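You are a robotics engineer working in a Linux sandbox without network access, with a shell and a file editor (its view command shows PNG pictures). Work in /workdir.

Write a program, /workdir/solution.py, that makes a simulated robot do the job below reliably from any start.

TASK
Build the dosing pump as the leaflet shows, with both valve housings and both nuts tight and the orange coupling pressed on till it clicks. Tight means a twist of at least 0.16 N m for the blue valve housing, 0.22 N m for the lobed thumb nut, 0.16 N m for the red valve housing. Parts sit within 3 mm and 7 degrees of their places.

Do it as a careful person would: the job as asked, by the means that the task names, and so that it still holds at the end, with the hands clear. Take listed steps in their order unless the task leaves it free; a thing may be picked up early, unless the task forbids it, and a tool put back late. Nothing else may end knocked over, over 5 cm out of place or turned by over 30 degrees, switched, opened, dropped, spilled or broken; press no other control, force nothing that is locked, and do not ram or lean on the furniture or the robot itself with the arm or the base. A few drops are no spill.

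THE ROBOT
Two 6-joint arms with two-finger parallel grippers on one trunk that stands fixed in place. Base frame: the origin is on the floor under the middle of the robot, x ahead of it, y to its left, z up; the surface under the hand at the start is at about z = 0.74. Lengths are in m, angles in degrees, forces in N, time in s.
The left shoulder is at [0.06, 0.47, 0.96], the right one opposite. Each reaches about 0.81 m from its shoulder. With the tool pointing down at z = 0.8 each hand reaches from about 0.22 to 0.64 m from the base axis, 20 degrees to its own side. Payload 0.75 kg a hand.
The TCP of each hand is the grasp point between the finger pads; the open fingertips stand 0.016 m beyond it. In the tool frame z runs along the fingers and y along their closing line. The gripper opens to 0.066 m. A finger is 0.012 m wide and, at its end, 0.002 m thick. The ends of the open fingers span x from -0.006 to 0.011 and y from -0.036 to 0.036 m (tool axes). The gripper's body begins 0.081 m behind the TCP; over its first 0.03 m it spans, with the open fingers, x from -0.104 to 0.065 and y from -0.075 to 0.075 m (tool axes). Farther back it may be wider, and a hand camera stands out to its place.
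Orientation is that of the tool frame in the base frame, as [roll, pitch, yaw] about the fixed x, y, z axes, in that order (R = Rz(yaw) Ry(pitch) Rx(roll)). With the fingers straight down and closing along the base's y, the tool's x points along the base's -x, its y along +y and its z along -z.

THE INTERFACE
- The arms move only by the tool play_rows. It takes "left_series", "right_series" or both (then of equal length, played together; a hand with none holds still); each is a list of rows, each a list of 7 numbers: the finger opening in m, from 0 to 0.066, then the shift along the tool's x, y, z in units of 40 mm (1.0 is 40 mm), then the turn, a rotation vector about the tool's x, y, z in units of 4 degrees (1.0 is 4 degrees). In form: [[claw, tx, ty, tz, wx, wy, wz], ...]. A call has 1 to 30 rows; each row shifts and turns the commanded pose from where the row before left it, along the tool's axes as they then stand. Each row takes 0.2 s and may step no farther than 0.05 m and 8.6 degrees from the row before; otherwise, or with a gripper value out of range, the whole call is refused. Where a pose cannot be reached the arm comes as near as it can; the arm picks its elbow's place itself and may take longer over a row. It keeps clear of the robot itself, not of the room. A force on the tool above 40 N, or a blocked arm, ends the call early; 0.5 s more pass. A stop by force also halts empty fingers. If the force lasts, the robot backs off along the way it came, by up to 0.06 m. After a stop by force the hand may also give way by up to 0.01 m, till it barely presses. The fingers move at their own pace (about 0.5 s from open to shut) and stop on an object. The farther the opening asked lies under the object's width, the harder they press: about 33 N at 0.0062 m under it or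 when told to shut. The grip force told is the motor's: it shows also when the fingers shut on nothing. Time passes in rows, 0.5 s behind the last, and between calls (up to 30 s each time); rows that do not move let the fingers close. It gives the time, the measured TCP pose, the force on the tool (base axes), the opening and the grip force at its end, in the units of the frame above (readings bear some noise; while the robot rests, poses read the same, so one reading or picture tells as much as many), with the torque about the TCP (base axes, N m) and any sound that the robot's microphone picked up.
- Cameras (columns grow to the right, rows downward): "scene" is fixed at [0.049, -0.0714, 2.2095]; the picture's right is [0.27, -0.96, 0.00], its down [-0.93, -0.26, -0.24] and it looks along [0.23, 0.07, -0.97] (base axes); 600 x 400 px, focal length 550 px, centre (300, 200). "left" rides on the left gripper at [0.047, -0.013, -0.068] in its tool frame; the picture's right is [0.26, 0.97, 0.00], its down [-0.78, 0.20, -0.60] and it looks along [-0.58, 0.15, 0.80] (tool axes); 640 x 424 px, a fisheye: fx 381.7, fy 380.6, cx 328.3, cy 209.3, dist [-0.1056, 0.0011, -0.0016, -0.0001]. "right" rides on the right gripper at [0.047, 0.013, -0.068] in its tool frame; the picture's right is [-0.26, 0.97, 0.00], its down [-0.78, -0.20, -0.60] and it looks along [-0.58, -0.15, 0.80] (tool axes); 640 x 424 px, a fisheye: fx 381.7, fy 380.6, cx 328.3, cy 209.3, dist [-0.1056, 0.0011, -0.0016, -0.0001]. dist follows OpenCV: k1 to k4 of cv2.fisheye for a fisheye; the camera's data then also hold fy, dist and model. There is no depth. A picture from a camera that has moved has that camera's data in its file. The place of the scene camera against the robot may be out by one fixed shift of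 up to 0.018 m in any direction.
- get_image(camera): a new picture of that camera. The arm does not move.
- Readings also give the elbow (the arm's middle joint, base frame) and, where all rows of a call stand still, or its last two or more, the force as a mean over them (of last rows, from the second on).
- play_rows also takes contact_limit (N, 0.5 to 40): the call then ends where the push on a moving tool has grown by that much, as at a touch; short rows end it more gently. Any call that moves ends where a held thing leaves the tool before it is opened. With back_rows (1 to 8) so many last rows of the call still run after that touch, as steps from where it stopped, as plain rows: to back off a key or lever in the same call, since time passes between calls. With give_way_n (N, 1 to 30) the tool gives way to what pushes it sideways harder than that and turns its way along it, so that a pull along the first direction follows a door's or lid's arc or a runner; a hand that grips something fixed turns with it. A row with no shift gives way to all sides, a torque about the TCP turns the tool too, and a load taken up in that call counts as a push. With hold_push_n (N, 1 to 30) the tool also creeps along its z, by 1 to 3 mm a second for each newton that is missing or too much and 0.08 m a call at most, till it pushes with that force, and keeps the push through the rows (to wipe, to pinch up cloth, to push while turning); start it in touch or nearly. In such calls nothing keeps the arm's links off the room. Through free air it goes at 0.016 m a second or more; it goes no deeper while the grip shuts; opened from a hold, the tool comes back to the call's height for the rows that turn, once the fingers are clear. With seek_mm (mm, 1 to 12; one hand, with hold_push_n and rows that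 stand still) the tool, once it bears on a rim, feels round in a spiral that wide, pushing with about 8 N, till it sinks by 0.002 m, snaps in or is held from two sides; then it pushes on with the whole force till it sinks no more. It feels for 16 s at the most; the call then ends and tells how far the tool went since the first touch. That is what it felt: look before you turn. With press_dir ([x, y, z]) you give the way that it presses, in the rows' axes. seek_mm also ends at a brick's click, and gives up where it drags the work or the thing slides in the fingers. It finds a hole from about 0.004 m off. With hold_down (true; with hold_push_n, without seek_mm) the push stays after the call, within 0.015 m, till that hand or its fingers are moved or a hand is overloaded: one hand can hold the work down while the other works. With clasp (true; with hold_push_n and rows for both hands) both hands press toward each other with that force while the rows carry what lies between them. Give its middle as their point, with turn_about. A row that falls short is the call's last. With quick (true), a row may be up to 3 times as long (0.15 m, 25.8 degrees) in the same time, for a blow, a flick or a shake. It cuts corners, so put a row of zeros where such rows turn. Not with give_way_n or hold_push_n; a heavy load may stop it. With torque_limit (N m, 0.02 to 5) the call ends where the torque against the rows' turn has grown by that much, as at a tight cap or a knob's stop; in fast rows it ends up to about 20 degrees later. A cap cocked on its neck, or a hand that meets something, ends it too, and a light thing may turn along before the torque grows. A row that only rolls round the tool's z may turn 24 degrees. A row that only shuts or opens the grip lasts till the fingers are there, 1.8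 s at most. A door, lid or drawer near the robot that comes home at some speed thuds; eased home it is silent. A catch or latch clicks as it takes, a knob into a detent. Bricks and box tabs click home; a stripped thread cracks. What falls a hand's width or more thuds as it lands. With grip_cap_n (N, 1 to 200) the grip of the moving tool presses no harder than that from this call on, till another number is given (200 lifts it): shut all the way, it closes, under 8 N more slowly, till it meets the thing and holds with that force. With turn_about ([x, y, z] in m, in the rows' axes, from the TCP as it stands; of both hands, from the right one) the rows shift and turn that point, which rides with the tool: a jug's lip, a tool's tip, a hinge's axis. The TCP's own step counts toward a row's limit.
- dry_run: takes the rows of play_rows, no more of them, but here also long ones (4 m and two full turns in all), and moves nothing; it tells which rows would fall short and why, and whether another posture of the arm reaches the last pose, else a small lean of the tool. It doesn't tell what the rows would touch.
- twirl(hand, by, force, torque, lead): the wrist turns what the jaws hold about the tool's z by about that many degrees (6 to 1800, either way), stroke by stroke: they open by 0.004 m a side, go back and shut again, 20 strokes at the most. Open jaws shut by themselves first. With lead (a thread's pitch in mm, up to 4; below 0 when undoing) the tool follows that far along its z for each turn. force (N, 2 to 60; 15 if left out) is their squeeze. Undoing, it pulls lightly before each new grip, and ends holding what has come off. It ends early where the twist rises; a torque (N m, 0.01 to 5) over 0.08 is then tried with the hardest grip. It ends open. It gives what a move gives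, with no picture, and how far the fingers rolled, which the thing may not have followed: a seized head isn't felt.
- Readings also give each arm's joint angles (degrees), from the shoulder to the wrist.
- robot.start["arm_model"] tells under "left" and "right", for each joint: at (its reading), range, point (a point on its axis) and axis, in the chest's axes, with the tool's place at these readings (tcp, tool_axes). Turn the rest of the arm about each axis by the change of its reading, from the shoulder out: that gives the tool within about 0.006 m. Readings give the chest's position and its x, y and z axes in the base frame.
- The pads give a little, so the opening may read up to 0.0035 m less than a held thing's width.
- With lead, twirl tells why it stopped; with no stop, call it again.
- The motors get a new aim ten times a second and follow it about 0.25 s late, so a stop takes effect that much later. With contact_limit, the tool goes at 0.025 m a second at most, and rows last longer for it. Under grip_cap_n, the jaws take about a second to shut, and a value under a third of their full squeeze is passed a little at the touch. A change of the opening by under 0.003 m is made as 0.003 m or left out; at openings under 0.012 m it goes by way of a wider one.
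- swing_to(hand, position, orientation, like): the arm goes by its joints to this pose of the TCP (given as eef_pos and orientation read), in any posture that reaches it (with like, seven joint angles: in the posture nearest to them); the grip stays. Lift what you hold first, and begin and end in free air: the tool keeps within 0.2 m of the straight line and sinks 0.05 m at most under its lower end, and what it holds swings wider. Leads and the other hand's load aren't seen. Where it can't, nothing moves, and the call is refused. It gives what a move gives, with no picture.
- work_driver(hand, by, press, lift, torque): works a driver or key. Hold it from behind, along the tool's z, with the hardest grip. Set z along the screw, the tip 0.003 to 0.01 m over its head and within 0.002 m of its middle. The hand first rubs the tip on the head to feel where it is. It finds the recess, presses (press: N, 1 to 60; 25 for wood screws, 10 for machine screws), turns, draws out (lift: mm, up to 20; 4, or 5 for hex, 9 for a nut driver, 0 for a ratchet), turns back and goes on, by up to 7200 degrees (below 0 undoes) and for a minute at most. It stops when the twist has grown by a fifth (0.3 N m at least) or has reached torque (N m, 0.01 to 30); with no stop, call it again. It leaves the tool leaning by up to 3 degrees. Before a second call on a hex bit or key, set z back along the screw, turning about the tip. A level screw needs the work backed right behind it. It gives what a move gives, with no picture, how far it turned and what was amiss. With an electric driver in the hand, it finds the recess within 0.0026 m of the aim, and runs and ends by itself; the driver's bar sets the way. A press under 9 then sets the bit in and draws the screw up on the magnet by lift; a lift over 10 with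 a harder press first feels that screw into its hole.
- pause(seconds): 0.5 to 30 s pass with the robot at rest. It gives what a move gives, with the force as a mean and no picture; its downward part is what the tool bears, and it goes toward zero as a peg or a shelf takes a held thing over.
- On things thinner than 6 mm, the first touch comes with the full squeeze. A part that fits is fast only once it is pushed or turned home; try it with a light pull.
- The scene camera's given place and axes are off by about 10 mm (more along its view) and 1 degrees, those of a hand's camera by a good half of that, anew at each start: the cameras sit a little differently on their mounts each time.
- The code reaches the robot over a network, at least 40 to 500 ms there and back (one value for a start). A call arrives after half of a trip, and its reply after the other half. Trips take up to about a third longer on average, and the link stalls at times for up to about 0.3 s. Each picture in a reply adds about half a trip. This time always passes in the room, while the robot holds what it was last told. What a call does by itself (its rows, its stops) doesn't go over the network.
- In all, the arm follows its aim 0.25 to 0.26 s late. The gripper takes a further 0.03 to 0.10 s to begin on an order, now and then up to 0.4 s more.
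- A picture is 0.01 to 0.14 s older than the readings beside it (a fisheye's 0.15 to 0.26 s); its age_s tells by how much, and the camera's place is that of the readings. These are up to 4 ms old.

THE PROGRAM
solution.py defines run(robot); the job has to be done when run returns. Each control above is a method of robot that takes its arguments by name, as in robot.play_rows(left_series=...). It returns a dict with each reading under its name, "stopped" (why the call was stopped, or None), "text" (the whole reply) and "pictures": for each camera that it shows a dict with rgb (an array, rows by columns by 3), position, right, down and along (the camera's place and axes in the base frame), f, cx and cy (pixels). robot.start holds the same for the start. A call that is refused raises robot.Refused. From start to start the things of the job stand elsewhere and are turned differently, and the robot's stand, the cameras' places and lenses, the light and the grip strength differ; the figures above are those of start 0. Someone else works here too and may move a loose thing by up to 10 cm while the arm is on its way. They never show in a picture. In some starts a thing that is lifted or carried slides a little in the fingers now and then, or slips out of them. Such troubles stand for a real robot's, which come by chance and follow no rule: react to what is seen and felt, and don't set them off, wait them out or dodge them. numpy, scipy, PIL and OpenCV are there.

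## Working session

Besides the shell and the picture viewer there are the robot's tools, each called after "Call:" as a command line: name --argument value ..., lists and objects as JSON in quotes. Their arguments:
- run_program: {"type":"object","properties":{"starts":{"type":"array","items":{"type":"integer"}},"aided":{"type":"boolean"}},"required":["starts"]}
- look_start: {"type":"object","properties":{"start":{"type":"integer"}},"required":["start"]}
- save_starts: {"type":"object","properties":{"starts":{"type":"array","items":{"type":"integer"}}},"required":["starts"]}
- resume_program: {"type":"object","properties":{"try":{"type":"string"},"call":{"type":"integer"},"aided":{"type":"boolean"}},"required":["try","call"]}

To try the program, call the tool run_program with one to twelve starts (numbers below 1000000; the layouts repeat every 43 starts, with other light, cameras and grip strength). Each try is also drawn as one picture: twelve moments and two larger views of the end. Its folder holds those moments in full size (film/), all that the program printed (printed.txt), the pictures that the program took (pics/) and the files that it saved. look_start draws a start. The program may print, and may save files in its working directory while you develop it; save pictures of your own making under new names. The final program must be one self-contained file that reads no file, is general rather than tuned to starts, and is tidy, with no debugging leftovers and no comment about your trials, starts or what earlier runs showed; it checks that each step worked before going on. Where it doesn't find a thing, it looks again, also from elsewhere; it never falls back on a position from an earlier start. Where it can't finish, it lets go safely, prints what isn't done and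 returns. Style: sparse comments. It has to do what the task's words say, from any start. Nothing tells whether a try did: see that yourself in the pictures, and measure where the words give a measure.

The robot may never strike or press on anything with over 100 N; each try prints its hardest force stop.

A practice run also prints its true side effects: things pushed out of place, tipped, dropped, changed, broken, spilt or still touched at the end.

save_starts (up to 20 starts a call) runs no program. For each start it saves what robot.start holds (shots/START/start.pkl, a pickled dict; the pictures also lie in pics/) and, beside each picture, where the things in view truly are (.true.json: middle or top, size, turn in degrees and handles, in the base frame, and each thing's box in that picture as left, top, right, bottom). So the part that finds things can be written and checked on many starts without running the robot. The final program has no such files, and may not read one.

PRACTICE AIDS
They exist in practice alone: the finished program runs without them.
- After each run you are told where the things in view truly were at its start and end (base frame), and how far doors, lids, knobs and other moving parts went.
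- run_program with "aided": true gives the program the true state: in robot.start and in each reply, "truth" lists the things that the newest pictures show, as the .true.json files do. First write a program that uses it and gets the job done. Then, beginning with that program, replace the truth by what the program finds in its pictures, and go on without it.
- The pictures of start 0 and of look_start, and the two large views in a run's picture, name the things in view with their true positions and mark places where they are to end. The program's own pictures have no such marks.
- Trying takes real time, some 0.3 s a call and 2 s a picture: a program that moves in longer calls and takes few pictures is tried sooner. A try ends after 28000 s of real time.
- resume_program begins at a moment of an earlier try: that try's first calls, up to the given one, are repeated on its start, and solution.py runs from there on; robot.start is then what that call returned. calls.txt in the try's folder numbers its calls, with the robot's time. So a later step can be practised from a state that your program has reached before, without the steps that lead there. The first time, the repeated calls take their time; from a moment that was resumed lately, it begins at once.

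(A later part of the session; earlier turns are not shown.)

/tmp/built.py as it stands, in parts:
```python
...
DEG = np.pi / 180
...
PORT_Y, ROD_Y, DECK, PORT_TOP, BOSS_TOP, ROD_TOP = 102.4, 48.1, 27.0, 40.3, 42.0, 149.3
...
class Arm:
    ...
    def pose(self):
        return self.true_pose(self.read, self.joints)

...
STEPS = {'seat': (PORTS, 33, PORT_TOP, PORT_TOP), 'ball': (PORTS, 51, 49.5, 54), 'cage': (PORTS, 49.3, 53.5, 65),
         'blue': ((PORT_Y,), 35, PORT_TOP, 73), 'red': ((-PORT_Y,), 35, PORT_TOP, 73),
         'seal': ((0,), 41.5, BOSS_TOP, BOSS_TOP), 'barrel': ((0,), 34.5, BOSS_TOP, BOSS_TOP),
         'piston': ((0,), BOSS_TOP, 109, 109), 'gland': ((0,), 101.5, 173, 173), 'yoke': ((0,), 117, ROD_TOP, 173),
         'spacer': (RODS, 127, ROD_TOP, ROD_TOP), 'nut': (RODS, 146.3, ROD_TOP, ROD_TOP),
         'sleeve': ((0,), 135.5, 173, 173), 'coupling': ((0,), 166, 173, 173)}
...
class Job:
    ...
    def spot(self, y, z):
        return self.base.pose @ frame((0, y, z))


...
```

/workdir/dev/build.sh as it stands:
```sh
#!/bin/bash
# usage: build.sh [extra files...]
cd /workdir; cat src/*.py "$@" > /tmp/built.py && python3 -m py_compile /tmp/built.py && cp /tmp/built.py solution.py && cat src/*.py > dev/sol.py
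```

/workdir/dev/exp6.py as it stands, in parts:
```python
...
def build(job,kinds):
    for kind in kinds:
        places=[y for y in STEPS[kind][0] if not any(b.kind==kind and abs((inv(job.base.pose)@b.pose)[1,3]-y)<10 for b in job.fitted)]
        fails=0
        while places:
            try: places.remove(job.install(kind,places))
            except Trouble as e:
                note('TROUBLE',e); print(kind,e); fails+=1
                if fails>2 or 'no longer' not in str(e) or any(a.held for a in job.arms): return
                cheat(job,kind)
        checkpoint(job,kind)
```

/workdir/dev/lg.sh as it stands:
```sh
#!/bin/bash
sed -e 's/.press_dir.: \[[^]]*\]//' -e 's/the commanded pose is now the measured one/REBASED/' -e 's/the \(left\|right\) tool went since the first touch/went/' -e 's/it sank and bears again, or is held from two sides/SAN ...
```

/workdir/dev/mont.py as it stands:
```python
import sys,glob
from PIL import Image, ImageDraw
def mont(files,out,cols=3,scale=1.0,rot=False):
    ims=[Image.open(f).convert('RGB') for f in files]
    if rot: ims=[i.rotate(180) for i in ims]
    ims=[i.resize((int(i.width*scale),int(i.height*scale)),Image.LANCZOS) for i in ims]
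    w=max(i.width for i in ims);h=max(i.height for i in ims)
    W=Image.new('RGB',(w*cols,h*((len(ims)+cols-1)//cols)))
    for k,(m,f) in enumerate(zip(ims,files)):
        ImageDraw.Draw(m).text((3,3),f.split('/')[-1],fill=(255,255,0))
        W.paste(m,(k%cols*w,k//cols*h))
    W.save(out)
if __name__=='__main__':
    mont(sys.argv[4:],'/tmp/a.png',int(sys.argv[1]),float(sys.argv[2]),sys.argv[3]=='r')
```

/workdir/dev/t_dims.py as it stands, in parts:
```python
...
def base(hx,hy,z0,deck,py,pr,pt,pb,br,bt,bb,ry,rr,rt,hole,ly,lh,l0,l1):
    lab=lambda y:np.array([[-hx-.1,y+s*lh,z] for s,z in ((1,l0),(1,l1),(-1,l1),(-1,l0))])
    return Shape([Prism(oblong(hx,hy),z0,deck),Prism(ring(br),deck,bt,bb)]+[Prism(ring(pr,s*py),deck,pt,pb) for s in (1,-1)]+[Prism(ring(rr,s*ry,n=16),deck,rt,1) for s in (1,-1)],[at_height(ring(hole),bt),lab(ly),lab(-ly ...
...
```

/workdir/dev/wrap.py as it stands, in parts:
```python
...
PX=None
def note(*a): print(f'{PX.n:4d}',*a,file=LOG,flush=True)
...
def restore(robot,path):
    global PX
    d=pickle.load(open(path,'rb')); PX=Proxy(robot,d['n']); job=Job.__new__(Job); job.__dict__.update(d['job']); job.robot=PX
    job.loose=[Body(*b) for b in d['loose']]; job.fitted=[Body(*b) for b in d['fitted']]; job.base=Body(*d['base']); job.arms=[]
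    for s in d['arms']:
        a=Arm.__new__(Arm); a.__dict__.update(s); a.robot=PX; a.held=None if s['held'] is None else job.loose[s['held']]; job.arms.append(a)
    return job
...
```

```bash
cd /workdir; dev/lg.sh 029_start0; python3 dev/mont.py 3 1 n runs/029_start0/o_*
```

```text
 765 MOVE seal left cost 10.5 [  -84.      43.   -1140.19] at [597.  79. 744.] to [428. -53. 782.]
 770   look seal support 0.47 patch 0.83 [0.  0.5]
 775   approach 6 [-1.3  0.1 -0.4  0.1  0.5 -0.5]
 777   shut 4.6 32.9 support 0.52 [ 1.6 -0.8] [10.8 20.8 19.5]
 779   hold 4.8 support 0.56 -> 0.56 [-0.3  0.1 -0.3] [-0.1 -0.8  0.1]
 782   hold 4.8 support 0.57 -> 0.57 [-0.1  0.1 -0.1] [-0.1 -0.6  0. ]
 782   base support 0.80 n 897 [-1.3  0.6  0.7] yaw -1.1
 785   approach True 4 off [-0.3 -0.1 -0.2] tilt [ 0.   0.2 -0. ] F [-0.9  1.4  1.4] t 1193.9
 785 CHECKPOINT above t 1193.9
 788 True off [-0.8  0.2 -2.1] tilt [0.2 0.3 0. ] F [-3.4  7.1  2.9] t 1196.5
 790 off [-0.5  0.2 -2.6] tilt [0.2 0.3 0. ] F [-1.7  5.3  2.5] t 1198.2
 796 [{'name': 'barrel seal', 'centre': [0.428, -0.051, 0.779], 'size': [0.045, 0.045, 0.008], 'yaw': -67.0, 'tilt': 15, 'foot_top_z': [0.768, 0.79]}]
```

View /tmp/a.png

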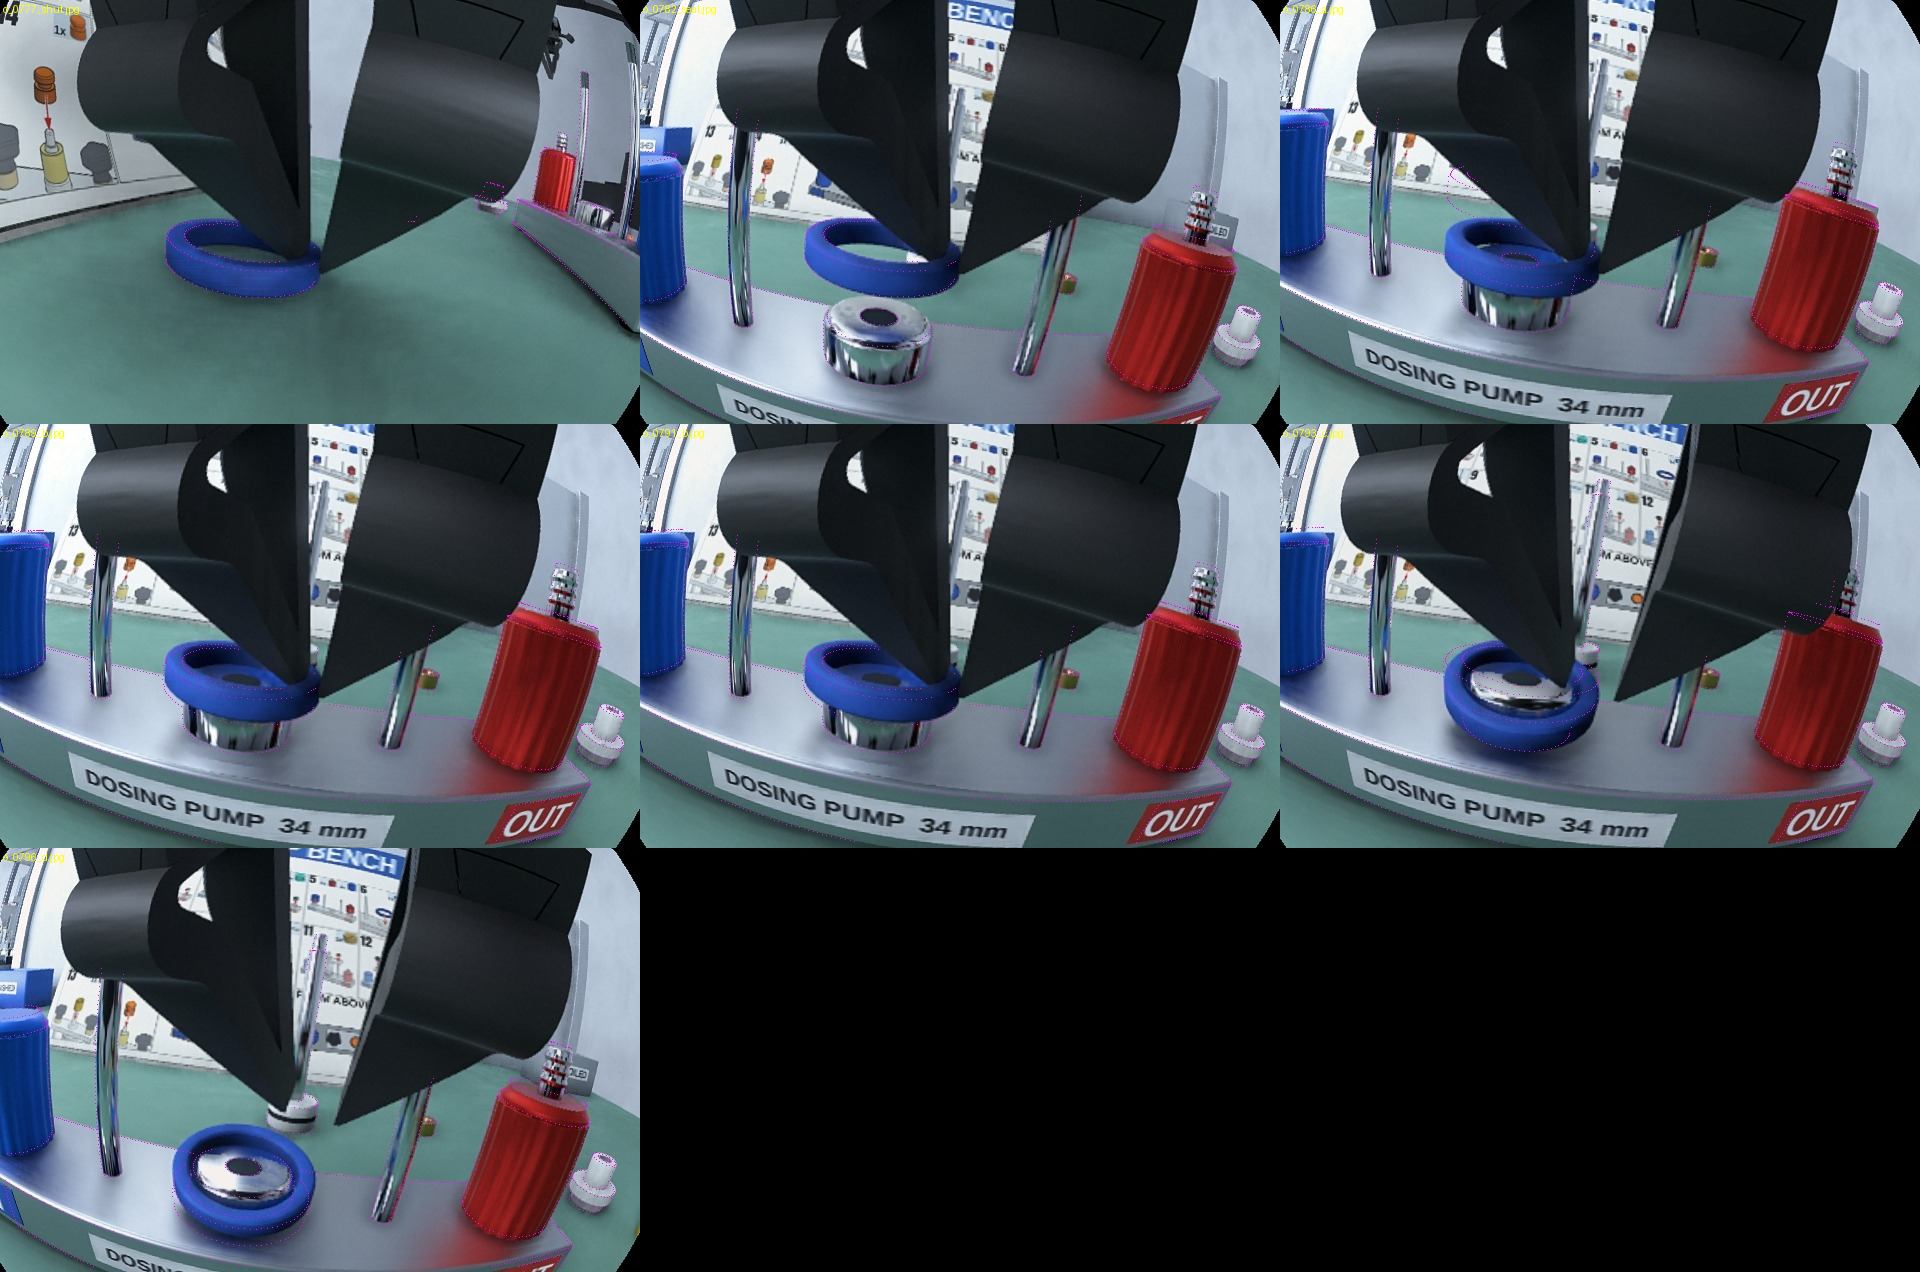

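```bash
cd /workdir; cat >> dev/exp6.py <<'EOF'
LONG={'valve seat':'seat','valve ball':'ball','ball cage':'cage','brass spacer':'spacer','barrel seal':'seal','pump barrel':'barrel','pump piston':'piston','rod gland':'gland','pump yoke':'yoke','stroke sleeve':'sleeve','blue valve housing':'blue','red valve housing':'red','lobed thumb nut':'nut','rod coupling':'coupling','pump block':'base'}
def truth(job):
    if PX.truth:
        b=job.base.pose[:3,3]
        note('  TRUTH',*[f"{LONG.get(t['name'],t['name'])} {(np.array(t['centre'][:2])*1000-b[:2]).round()} z{t['foot_top_z'][0]*1000-740:.0f} t{t['tilt']};" for t in PX.truth if abs(t['centre'][0]*1000-b[0])<35 and abs(t['centre'][1]*1000-b[1])<135])
EOF
sed -i 's/        checkpoint(job,kind)/        truth(job); checkpoint(job,kind)/' dev/exp6.py
cat > dev/m.py <<'EOF'
def run(robot):
    job=restore(robot,'/workdir/runs/029_start0/ck_above.pkl'); PX.n=796
    arm=job.arms[0]; arm.note(robot.start); arm.asked=14; arm.lag=np.array([0,-1,0,0,0,0])*DEG; seal=arm.held; arm.held=None
    job.loose.remove(seal); job.fitted.append(seal); seal.pose=job.spot(0,DECK)
    build(job,list(STEPS)[6:])
EOF
dev/build.sh dev/wrap.py dev/exp6.py dev/m.py; tail -2 runs/029_start0/calls.txt
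```

```text
795 1203.1 s play_rows
796 1203.5 s get_image
```

Call:
resume_program --try "029_start0" --call 795 --aided true

```text
start 0: the program ran to its end; ended at 1922 s after 412 calls; force stops 0; side effects: dp nut is still touched; picture: runs/030_start0/film.png
truly, at the start (base frame, m): valve seat middle [0.314, -0.034, 0.75], turned -112.0 degrees; ball cage middle [0.251, -0.158, 0.751], turned 132.0 degrees; brass spacer middle [0.586, -0.173, 0.745], turned 118.0 degrees; valve seat middle [0.463, 0.46, 0.75], turned 104.0 degrees; valve ball middle [0.328, -0.109, 0.748], turned 100.0 degrees; ball cage middle [0.594, 0.192, 0.751], turned -46.0 degrees; brass spacer middle [0.267, -0.231, 0.745], turned -31.0 degrees; barrel seal middle [0.598, 0.082, 0.744], turned -136.0 degrees; pump barrel middle [0.355, 0.393, 0.777], turned -92.0 degrees; pump piston middle [0.57, -0.07, 0.805], turned 78.0 degrees; rod gland middle [0.466, -0.273, 0.757], turned 128.0 degrees; pump yoke middle [0.287, -0.443, 0.745], turned 44.0 degrees; stroke sleeve middle [0.399, -0.301, 0.751], turned 3.0 degrees; blue valve housing middle [0.427, 0.316, 0.765], turned 36.0 degrees; lobed thumb nut middle [0.438, -0.411, 0.752], turned 111.0 degrees; red valve housing middle [0.463, 0.238, 0.761], turned 49.0 degrees
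truly, at the end (base frame, m): brass spacer middle [0.43, -0.003, 0.884], turned 152.0 degrees; brass spacer middle [0.428, -0.099, 0.87], turned -13.0 degrees; barrel seal middle [0.429, -0.051, 0.772], turned -67.0 degrees; pump barrel middle [0.429, -0.05, 0.813], turned 110.0 degrees; pump piston middle [0.429, -0.05, 0.848], turned 87.0 degrees; rod gland middle [0.429, -0.05, 0.86], turned 176.0 degrees; pump yoke middle [0.429, -0.051, 0.866], turned -90.0 degrees; stroke sleeve middle [0.399, -0.301, 0.751], turned 3.0 degrees; blue valve housing middle [0.43, 0.051, 0.794], turned -2.0 degrees; lobed thumb nut middle [0.436, -0.016, 0.914], turned 180.0 degrees; red valve housing middle [0.427, -0.153, 0.803], turned 57.0 degrees; lobed thumb nut middle [0.428, -0.099, 0.888], turned -63.0 degrees; rod coupling middle [0.3, -0.177, 0.752], turned 109.0 degrees; pump block middle [0.429, -0.051, 0.814], turned -91.0 degrees; ball rest middle [0.395, 0.175, 0.744], turned -90.0 degrees; leaflet middle [0.762, 0.011, 0.873], turned -86.0 degrees
nut the nut does not go in
```

```bash
cd /workdir; dev/lg.sh 030_start0 300
```

```text
 796 MOVE barrel left cost 6.9 [84. 22.  0.] at [356. 391. 777.] to [426. -53. 775.]
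 799   look barrel support 0.62 patch 0.24 [-0.9 -0. ]
 804   approach 6 [-0.  -0.6 -0.  -0.1  0.2  0.3]
 806   shut 42.0 16.1 support 0.62 [-1.7  0.7] [ 4.3  0.2 10.1]
 808   hold 42.0 support 0.55 -> 0.55 [ 0.3 -0.1 -0.2] [ 0.1  0.2 -0. ]
 812   hold 42.0 support 0.66 -> 0.66 [ 0.5  0.4 -0.6] [-0.1  0.3  0. ]
 812   base support 0.62 n 540 [ 1.  -0.4 -0.7] yaw -1.6
 815   approach True 4 off [-0.5  0.7  9.6] tilt [ 0.3  0.2 -0.4] F [-3.   2.6  1.3] t 1232.9
 816   press off [ 0.8 -0.6  1.5] tilt [ 0.   0.2 -0.3] F [-0.9  1.4  7.1] t 1234.7
 817   hold 42.0 support 0.67 -> 0.67 [ 1.2 -0.1 -0.8] [ 0.1  1.1 -0. ]
 821   base support 0.60 n 470 [ 0.5 -0.1 -0.1] yaw -1.9
 821   gauge barrel support 0.75 [-0.3  0.2  2.4] z 36.9
 821   TRUTH seal [1. 2.] z28 t0; barrel [1. 2.] z36 t0; blue [  2. 104.] z29 t0; red [  -1. -100.] z29 t0; base [1. 2.] z0 t0;
 821 CHECKPOINT barrel t 1239.7
 821 MOVE piston right cost 3.8 [36. 22.  0.] at [569. -74. 806.] to [428. -53. 782.]
 826   look piston support 0.83 patch 0.09 [0.1 0.3]
 832   approach 7 [ 0.5  0.2  2.   0.1 -0.4 -0.1]
 834   shut 11.1 33.5 support 0.70 [0.8 0.5] [1.5 0.2 9.4]
 837   hold 11.1 support 0.77 -> 0.77 [-1.4  0.2  0.3] [-0.1 -0.8  0. ]
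 840   hold 11.1 support 0.70 -> 0.70 [-0.2 -0.1 -0.1] [ 0.  -0.1 -0. ]
 840   base support 0.75 n 110 [-0.4 -0.5 -0. ] yaw -0.7
 844   approach True 5 off [ 0.5 -0.8 68.5] tilt [ 0.4 -0.3 -0. ] F [0.6 1.  1. ] t 1271.3
 845   press off [ 0.6 -0.1 26.5] tilt [ 0.4 -0.3  0.2] F [1.4 1.  1.4] t 1274.9
 846   press off [ 1.6  1.5 -0.4] tilt [ 0.6 -0.6  0.4] F [ 1.2 -0.5  6.3] t 1277.8
 847   hold 11.1 support 0.60 -> 0.60 [ 0.5 -0.1 -0.4] [ 0.   0.3 -0. ]
 851   base support 0.74 n 256 [-0.7 -0.3  0.1] yaw -1.5
 851   gauge piston support 0.70 [-0.3  0.4  2.1] z 44.1
 851   TRUTH seal [2. 3.] z28 t0; barrel [2. 4.] z36 t0; piston [2. 4.] z42 t0; blue [  3. 105.] z29 t0; red [  0. -99.] z29 t0; base [2. 3.] z0 t0;
 851 CHECKPOINT piston t 1283.7
 851 MOVE gland right cost 5.6 [24.  8.  0.] at [ 463. -277.  757.] to [427. -54. 842.]
 854   look gland support 0.67 patch 0.94 [0.1 0.4]
 859   approach 6 [ 0.1  0.9  1.  -0.   0.   0. ]
 861   shut 22.5 21.9 support 0.62 [0.4 0.1] [ 3.9  0.3 11.7]
 864   hold 22.5 support 0.61 -> 0.61 [ 0.1  0.  -0.3] [ 0.   0.2 -0. ]
 867   hold 22.5 support 0.63 -> 0.63 [ 0.  -0.  -0.1] [ 0.  0. -0.]
 867   base support 0.97 n 232 [ 0.5 -2.9 -0.2] yaw -1.1
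 869   approach True 3 off [-0.7  0.2 73.9] tilt [-0.6  0.5 -0.1] F [-5.7 -3.8 -1.8] t 1305.5
 870   press off [ 0.5  2.1 39.1] tilt [-0.2  0.1  0. ] F [1.4 1.6 2.2] t 1309.1
 871   press off [1.3 2.8 0.3] tilt [-0.1  0.   0. ] F [ 1.5  0.3 10.7] t 1312.7
 872   hold 22.5 support 0.56 -> 0.56 [-0.1 -0.2 -0.1] [ 0. -0. -0.]
 876   base support 0.92 n 408 [0.3 3.4 0.1] yaw -1.1
 876   gauge gland support 0.72 [-0.1  0.5  2.6] z 104.1
 876   TRUTH seal [2. 3.] z28 t0; barrel [2. 4.] z36 t0; piston [2. 4.] z42 t0; gland [2. 4.] z102 t0; blue [  3. 105.] z29 t0; red [ -0. -99.] z29 t0; base [2. 3.] z0 t0;
 876 CHECKPOINT gland t 1318.1
 876 MOVE yoke right cost 6.5 [44.03 -8.  ] at [ 283. -445.  745.] to [427. -54. 857.]
 879   look yoke support 0.91 patch 0.80 [0.7 0.7]
 885   approach 7 [-1.2 -0.4  0.1  0.   0.1 -0.3]
 887   shut 41.4 33.2 support 0.70 [-0.1  0.3] [ 4.3  0.1 19. ]
 889   hold 41.4 support 0.76 -> 0.76 [ 0.3  0.2 -0.5] [ 0.  -0.1  0.1]
 892   hold 41.4 support 0.81 -> 0.81 [ 0.3 -0.  -0.1] [ 0.  -0.1  0.1]
 892   base support 0.00 n 0 [ 0.  0. -0.] yaw -1.1
 895   approach True 4 off [-0.4 -0.5 57.2] tilt [-0.8  0.6  0.4] F [-0.6 -0.4  0.2] t 1344.5
 900   approach True 6 off [ 0.2 -0.1 33.5] tilt [-0.   0.2  0.1] F [1.5 1.7 0.9] t 1349.8
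 901   press off [ 0.5  0.1 15.7] tilt [ 0.1 -0.   0.1] F [-2.2 -3.3  1.2] t 1353.2
 902   press off [1.1 0.1 1.5] tilt [ 0.1 -0.1  0.1] F [2.1 0.7 7.2] t 1355.5
 903   hold 41.4 support 0.83 -> 0.83 [ 0.2  0.2 -0.5] [0.  0.3 0.1]
 907   base support 0.86 n 164 [-0.1 -1.   0.1] yaw -1.3
 907   gauge yoke support 0.88 [0.4 0.  1.8] z 118.8
 907   TRUTH seal [2. 4.] z28 t0; barrel [2. 5.] z36 t0; piston [2. 5.] z42 t0; gland [2. 5.] z102 t0; yoke [2. 5.] z118 t0; blue [  3. 106.] z29 t0; red [ -0. -98.] z29 t0; base [2. 4.] z0 t0;
 907 CHECKPOINT yoke t 1360.6
 907 MOVE spacer right cost 5.5 [36.  0.  0.] at [ 264. -234.  746.] to [ 426. -103.  867.]
 910   look spacer support 0.79 patch 0.88 [0.4 0.6]
 916   approach 7 [ 0.3 -0.6 -0.6 -0.1 -0.1  0. ]
 918   shut 18.9 19.8 support 0.52 [0.6 0.4] [ 4.4  0.1 18.6]
 920   hold 18.9 support 0.56 -> 0.72 [ 0.1  0.2 -0.8] [ 0. -3.  0.]
 923   hold 18.9 support 0.68 -> 0.68 [ 0.1  0.  -0.2] [ 0.   0.2 -0. ]
 923   base support 0.95 n 371 [-0.   1.2 -0.2] yaw -1.1
 926   approach True 4 off [ 0.1 -0.7 23.3] tilt [-0.4  0.3  0. ] F [3.2 2.3 1.6] t 1386.8
 927   press off [ 0.5 -1.1 15.3] tilt [-0.4  0.  -0. ] F [ 0.2 -0.6  3.8] t 1389.4
 928   press off [ 0.2 -1.3 10.6] tilt [-0.5  0.1  0. ] F [ 0.4 -1.5  3. ] t 1391.6
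 929   press off [ 0.2 -1.1  8.3] tilt [-0.5  0.1  0. ] F [ 0.6 -2.2  3.3] t 1393.4
 930     >> {'hold_push_n': 4, , 'seek_mm': 3} went: [0.0004, 0.0004, -0.0028] | stop3: SANK; REBASED
 930   seek off [ 0.6 -1.  -1.2] tilt [-0.6  0.2 -0.2] F [4.5 3.3 8.1] t 1405.3
 931   hold 18.9 support 0.68 -> 0.68 [0.2 0.1 0.2] [ 0.   0.1 -0. ]
 935   base support 0.75 n 310 [-0.1 -0.6  0.1] yaw -1.1
 935   gauge spacer support 0.81 [-0.3  0.4  2.6] z 129.6
 935 MOVE spacer right cost 5.8 [24. 15.  0.] at [ 583. -178.  746.] to [428.  -6. 867.]
 938   look spacer support 0.76 patch 0.92 [0.1 0.3]
 942   approach 5 [-0.8  1.   0.3  0.2  0.1 -0.1]
 944   shut 18.9 19.7 support 0.72 [0.7 0.2] [ 5.7  0.2 18.7]
 947   hold 18.9 support 0.60 -> 0.60 [-0.   0.2 -0.2] [ 0.  -0.1 -0. ]
 950   hold 18.9 support 0.68 -> 0.68 [ 0.1 -0.  -0.1] [ 0.   0.1 -0. ]
 950   base support 0.64 n 192 [-0.5 -0.2  0. ] yaw -1.7
 953   approach True 4 off [ 0.   0.1 24.3] tilt [0.1 0.1 0.1] F [-0.1 -0.1  1.4] t 1431.5
 954   press off [ 1.1 -0.5  7.1] tilt [ 0.   0.  -0.2] F [-0.2 -1.4  1.8] t 1434.3
 955   press off [ 1.2 -0.6  1. ] tilt [ 0.1 -0.  -0.1] F [-0.3  0.8  4.1] t 1435.9
 956   hold 18.9 support 0.67 -> 0.67 [ 0.1 -0.1  0.1] [-0.   0.2  0. ]
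 960   base support 0.58 n 205 [0.3 0.4 0.1] yaw -1.8
 960   gauge spacer support 0.79 [-0.3 -0.6  1.3] z 128.3
 960   TRUTH spacer [ 2. 51.] z128 t0; spacer [  1. -45.] z128 t0; seal [2. 3.] z28 t0; barrel [2. 4.] z36 t0; piston [2. 4.] z42 t0; gland [2. 3.] z102 t0; yoke [2. 3.] z118 t0; blue [  3. 105.] z29 t0; red [ -0. -99.] z29 t0; base [2. 3.] z0 t0;
 960 CHECKPOINT spacer t 1441.4
 960 MOVE nut right cost 3.4 [385.88   0.  ] at [ 333. -256.  752.] to [ 425. -102.  886.]
 963   look nut support 0.63 patch 0.86 [0.6 0.8]
 969   approach 7 [-0.9 -0.2  0.3 -0.2  0.5 -0.1]
 971   shut 32.8 22.9 support 0.31 [-0.6  0.5] [ 1.2 -1.  11.6]
 974   hold 32.8 support 0.33 -> 0.33 [0.1 0.7 0.4] [ 0.  -0.1  0. ]
 977   hold 32.8 support 0.32 -> 0.32 [0.1 0.2 0.2] [ 0. -0. -0.]
 977   base support 0.65 n 383 [ 0.4 -0.6  0. ] yaw -1.3
 981   approach True 5 off [0.3 0.  5.6] tilt [ 0.4 -0.3  0.2] F [-0.4  0.3  2.3] t 1467.1
 982   press off [ 1.3 -0.2 -0.6] tilt [ 0.5 -0.4  0. ] F [ 2.7  1.3 13.2] t 1468.7
 983   hold 32.8 support 0.34 -> 0.34 [ 0.2 -0.   0.4] [-0.  0. -0.]
 984   stroke 145 [2.3 1.9 4.8] [ 0.2  -0.2   0.08] 32.8
 987   strokes right 0.0 165.10316152783548 239.99999999999997
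 991   base support 0.69 n 258 [-1.2  0.9 -0.1] yaw -0.8
 991   gauge nut support 0.53 [ 0.5 -1.4  1.5] z 147.8
 995   approach 5 [ 0.3  0.6 -0.1 -0.1  0.1  0.1]
 998   stroke 240 [-3.3 -5.7  7.5] [-0.02  0.11  0.06] 32.5
1001   base support 0.65 n 301 [-0.2  0.2  0. ] yaw -0.8
1001   gauge nut support 0.32 [ 0.4 -1.6 -2.4] z 145.5
1002   approach 2 [ 0.3 -0.9 13.9  0.1 -0.4 -0.1]
1005   stroke 240 [-3.3 -6.1  5.3] [-0.1   0.18  0.06] 31.3
1009   base support 0.56 n 267 [ 0.2 -0.2  0. ] yaw -0.8
1009   gauge nut support 0.33 [-0.3 -0.4 -3.4] z 144.4
1011   approach 3 [-0.3  0.4 13.1  0.3  0.  -0.3]
1014   stroke 240 [ 3.9 -0.8 10.1] [-0.14  0.25  0.02] 31.5
1018   base support 0.69 n 307 [-0.1  0.1  0. ] yaw -0.8
1018   gauge nut support 0.35 [-0.2 -0.6 -3.6] z 144.2
1020   approach 3 [ 1.1 -0.5 16.1  0.2 -0.1 -0.6]
1023   stroke 240 [-1.9 -2.4  7. ] [ 0.07 -0.07  0.04] 31.1
1027   base support 0.80 n 313 [ 0.2  0.6 -0.1] yaw -0.8
1027   gauge nut support 0.14 [ 0.  -0.2 -2.5] z 145.3
1029   approach 3 [ 0.7  0.6 18.  -1.1  1.  -0.2]
1032   stroke 240 [ 3.4  2.7 -0.6] [-0.16  0.11  0.09] 30.9
1036   base support 0.72 n 321 [-0.3  0.1  0.1] yaw -0.7
1036   gauge nut support 0.15 [ 0.1 -0.7 -2.8] z 145.1
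1037   approach 2 [ 1.2  0.7 19.3 -1.2  1.3 -0.4]
1040   stroke 240 [-0.3 -1.6 -2.2] [-0.11  0.    0.09] 30.9
1044   base support 0.76 n 319 [ 0.1 -0.1 -0. ] yaw -0.8
1044   gauge nut support 0.13 [ 0.4 -0.  -2. ] z 145.9
1050   approach 7 [-0.5  0.1 20.1 -2.1  1.8  0.1]
1053   stroke 240 [ 1.  -0.4  0.8] [-0.2   0.26  0.08] 30.9
1057   base support 0.71 n 320 [ 0.  -0.6  0.1] yaw -0.8
1057   gauge nut support 0.15 [ 0.1 -0.2 -1.9] z 146.0
1063   approach 7 [ 0.2  0.7 15.7 -2.5  2.1 -0. ]
1066   stroke 240 [ 5.7  5.2 -0.5] [-0.22  0.18  0.07] 32.5
1070   base support 0.92 n 318 [ 0.   0.6 -0.1] yaw -1.0
1070   gauge nut support 0.13 [ 0.1  0.2 -1.4] z 146.4
1076   approach 7 [-0.9  0.  12.5 -2.9  3.1 -0.1]
1079   stroke 240 [ 5.1  2.4 -0.6] [-0.25  0.27  0.05] 32.8
1083   base support 0.74 n 316 [ 0.1 -0.   0.1] yaw -0.8
1083   gauge nut support 0.20 [-0.2  0.1 -2.2] z 145.6
1089   approach 7 [ 0.3  1.4 13.2 -2.9  3.   0. ]
1092   stroke 240 [ 2.3 -0.8 -1.2] [-0.04 -0.05  0.07] 32.8
1096   base support 0.82 n 321 [-0.2 -0.3 -0.1] yaw -0.8
1096   gauge nut support 0.21 [-0.1  0.  -2.9] z 145.0
1102   approach 7 [-1.3 -0.4 11.  -3.3  3.4  0.2]
1105   stroke 240 [ 5.6  2.3 -1. ] [-0.24  0.15  0.06] 33.0
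1109   base support 0.80 n 315 [0.3 0.  0. ] yaw -0.8
1109   gauge nut support 0.09 [ 0.1  0.3 -0.4] z 147.4
1115   approach 7 [-0.4 -0.   7.9 -3.5  3.5 -0. ]
1118   stroke 240 [ 4.8  3.7 -0.6] [-0.15  0.11  0.08] 32.8
1122   base support 0.85 n 313 [-0.1  0.4 -0. ] yaw -0.9
1122   gauge nut support 0.20 [ 0.1  0.  -3.9] z 144.0
1128   approach 7 [-0.4  0.4  5.7 -3.5  3.6  0. ]
1130     >> {'torque_limit': 0.25} stop24: the torque grew by the amount asked; REBASED
1130   stroke 171 [1.3 2.2 2.7] [ 0.1   0.14 -0.17] 32.8
1132   tighten 173.8 [1.  1.9 5.4] [-0.27  0.21  0.2 ] 32.5
1133   tighten 176.6 [-1.7 -1.7 -0.3] [-0.13 -0.09  0.28] 32.5
1134   tighten 179.6 [4.6 3.9 3.6] [0.07 0.07 0.29] 32.5
1135   tighten 182.5 [3.4 3.9 4. ] [0.1  0.06 0.24] 32.5
1136   tighten 185.4 [2.5 2.2 1.6] [ 0.23 -0.05  0.26] 32.5
1137   tighten 188.5 [5.4 6.  8.7] [-0.19  0.26  0.27] 32.5
1138   tighten 191.6 [6.5 6.  4. ] [-0.36  0.17  0.24] 32.5
1139   tighten 194.7 [7.6 7.  4.7] [-0.36  0.2   0.21] 32.5
1140   tighten 197.2 [6.5 6.2 3.5] [-0.2   0.17  0.38] 32.3
1141   tighten 199.1 [6.1 5.6 3.4] [-0.16  0.13  0.44] 32.5
1142   tighten 201.1 [ 4.   4.1 -0.3] [ 0.14 -0.01  0.54] 32.5
1143   tight after 3265
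1146   base support 0.66 n 104 [ 1.4 -2.3  0.1] yaw -1.9
1146   gauge nut support 0.21 [ 0.2  0.3 -2.4] z 145.4
1146 MOVE nut right cost 4.8 [326.32  15.  ] at [ 434. -415.  752.] to [429.  -7. 886.]
1149   look nut support 0.57 patch 0.88 [ 0.8 -0. ]
1155   approach 7 [ 0.1 -0.8  0.4 -0.1  0.2 -0.3]
1157   shut 32.8 23.0 support 0.27 [1.2 1.2] [-0.2  0.2 11.7]
1160   hold 32.8 support 0.32 -> 0.32 [-0.2  0.6 -0.2] [ 0.  -0.4 -0. ]
1163   hold 32.8 support 0.36 -> 0.36 [-0.   0.4 -0.2] [ 0.  -0.1 -0. ]
1163   base support 0.55 n 92 [ 1.5 -0.1  0.1] yaw -0.4
1166   approach True 4 off [0.1 0.2 4.2] tilt [-0.5  0.5 -0. ] F [3.2 4.2 4.7] t 1834.1
1167   press off [0.1 0.2 4. ] tilt [-0.5  0.5 -0.1] F [3.1 4.5 7.7] t 1835.7
1168     >> {'hold_push_n': 4, , 'seek_mm': 3} went: [0.0074, -0.0097, -0.0019]
1168   seek off [ 7.5 -9.4  1.8] tilt [-0.4  0.6  0.2] F [ 2.3  1.5 10. ] t 1848.4
1172   hold 32.8 support 0.39 -> 0.39 [-0.   0.1 -0.2] [-0. -0. -0.]
1172   base support 0.63 n 71 [-1.1  0.9 -0.1] yaw -1.2
1179   approach False 8 off [1.6 1.7 3.9] tilt [-0.2  0.5 -0.2] F [ 8.7  5.2 14.7] t 1859.9
1180   press off [-7.3  0.9  4.4] tilt [-1.3  1.6  0.1] F [-6.2 -8.3  1.1] t 1861.5
1181     >> {'hold_push_n': 4, , 'seek_mm': 3} went: [0.002, -0.0074, -0.0016]
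1181   seek off [-5.  -4.3  3. ] tilt [-0.8  1.8  0.9] F [-0.3  1.3 11.2] t 1868.3
1185   hold 32.8 support 0.25 -> 0.41 [ 1.1  0.  -2.5] [ 0.   3.8 -0. ]
1185   base support 0.74 n 151 [-0.1  0.7 -0.1] yaw -0.6
1192   approach False 8 off [1.4 1.3 5.7] tilt [-3.1  2.3 -0.2] F [ 2.1  2.3 12.6] t 1880.3
1193   press off [-0.6 -1.5  5.9] tilt [-3.8  2.9 -0.3] F [-2.6 -3.5  4.4] t 1882.0
1194     >> {'hold_push_n': 4, , 'seek_mm': 3} went: [0.0023, -0.0077, -0.0011]
1194   seek off [ 1.1 -9.8  5.2] tilt [-4.8  3.5 -0.2] F [ 0.8 -0.6  2.8] t 1893.6
1196   hold 32.8 support 0.33 -> 0.33 [0.1 0.  0.2] [ 0.  -0.1 -0. ]
1196   base support 0.55 n 163 [-4.9 -1.1  0. ] yaw -3.8
1204   approach False 9 off [-0.1  0.7  5.7] tilt [-3.3  2.6 -0.4] F [1.6 3.9 9.3] t 1904.9
1205   press off [-0.3  1.   5.8] tilt [-3.1  2.5 -0.2] F [1.  0.5 3. ] t 1906.6
1206     >> {'hold_push_n': 4, , 'seek_mm': 3} went: [0.008, -0.0128, -0.0019]
1206   seek off [  7.4 -11.5   3.6] tilt [-2.9  2.6  0.3] F [2.  2.9 9. ] t 1919.2
1208 TROUBLE the nut does not go in
```

```bash
cd /workdir; python3 dev/mont.py 3 1 n runs/030_start0/o_{0840_piston,0867_gland,0892_yoke,0923_spacer,0977_nut,0991_tw,1066*,1070_tw,1146_done,1163_nut}.jpg 2>/dev/null || python3 dev/mont.py 3 1 n runs/030_start0/o_{0840_piston,0867_gland,0892_yoke,0923_spacer,0977_nut,0991_tw,1070_tw,1146_done,1163_nut}.jpg
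```

```text
(no output)
```

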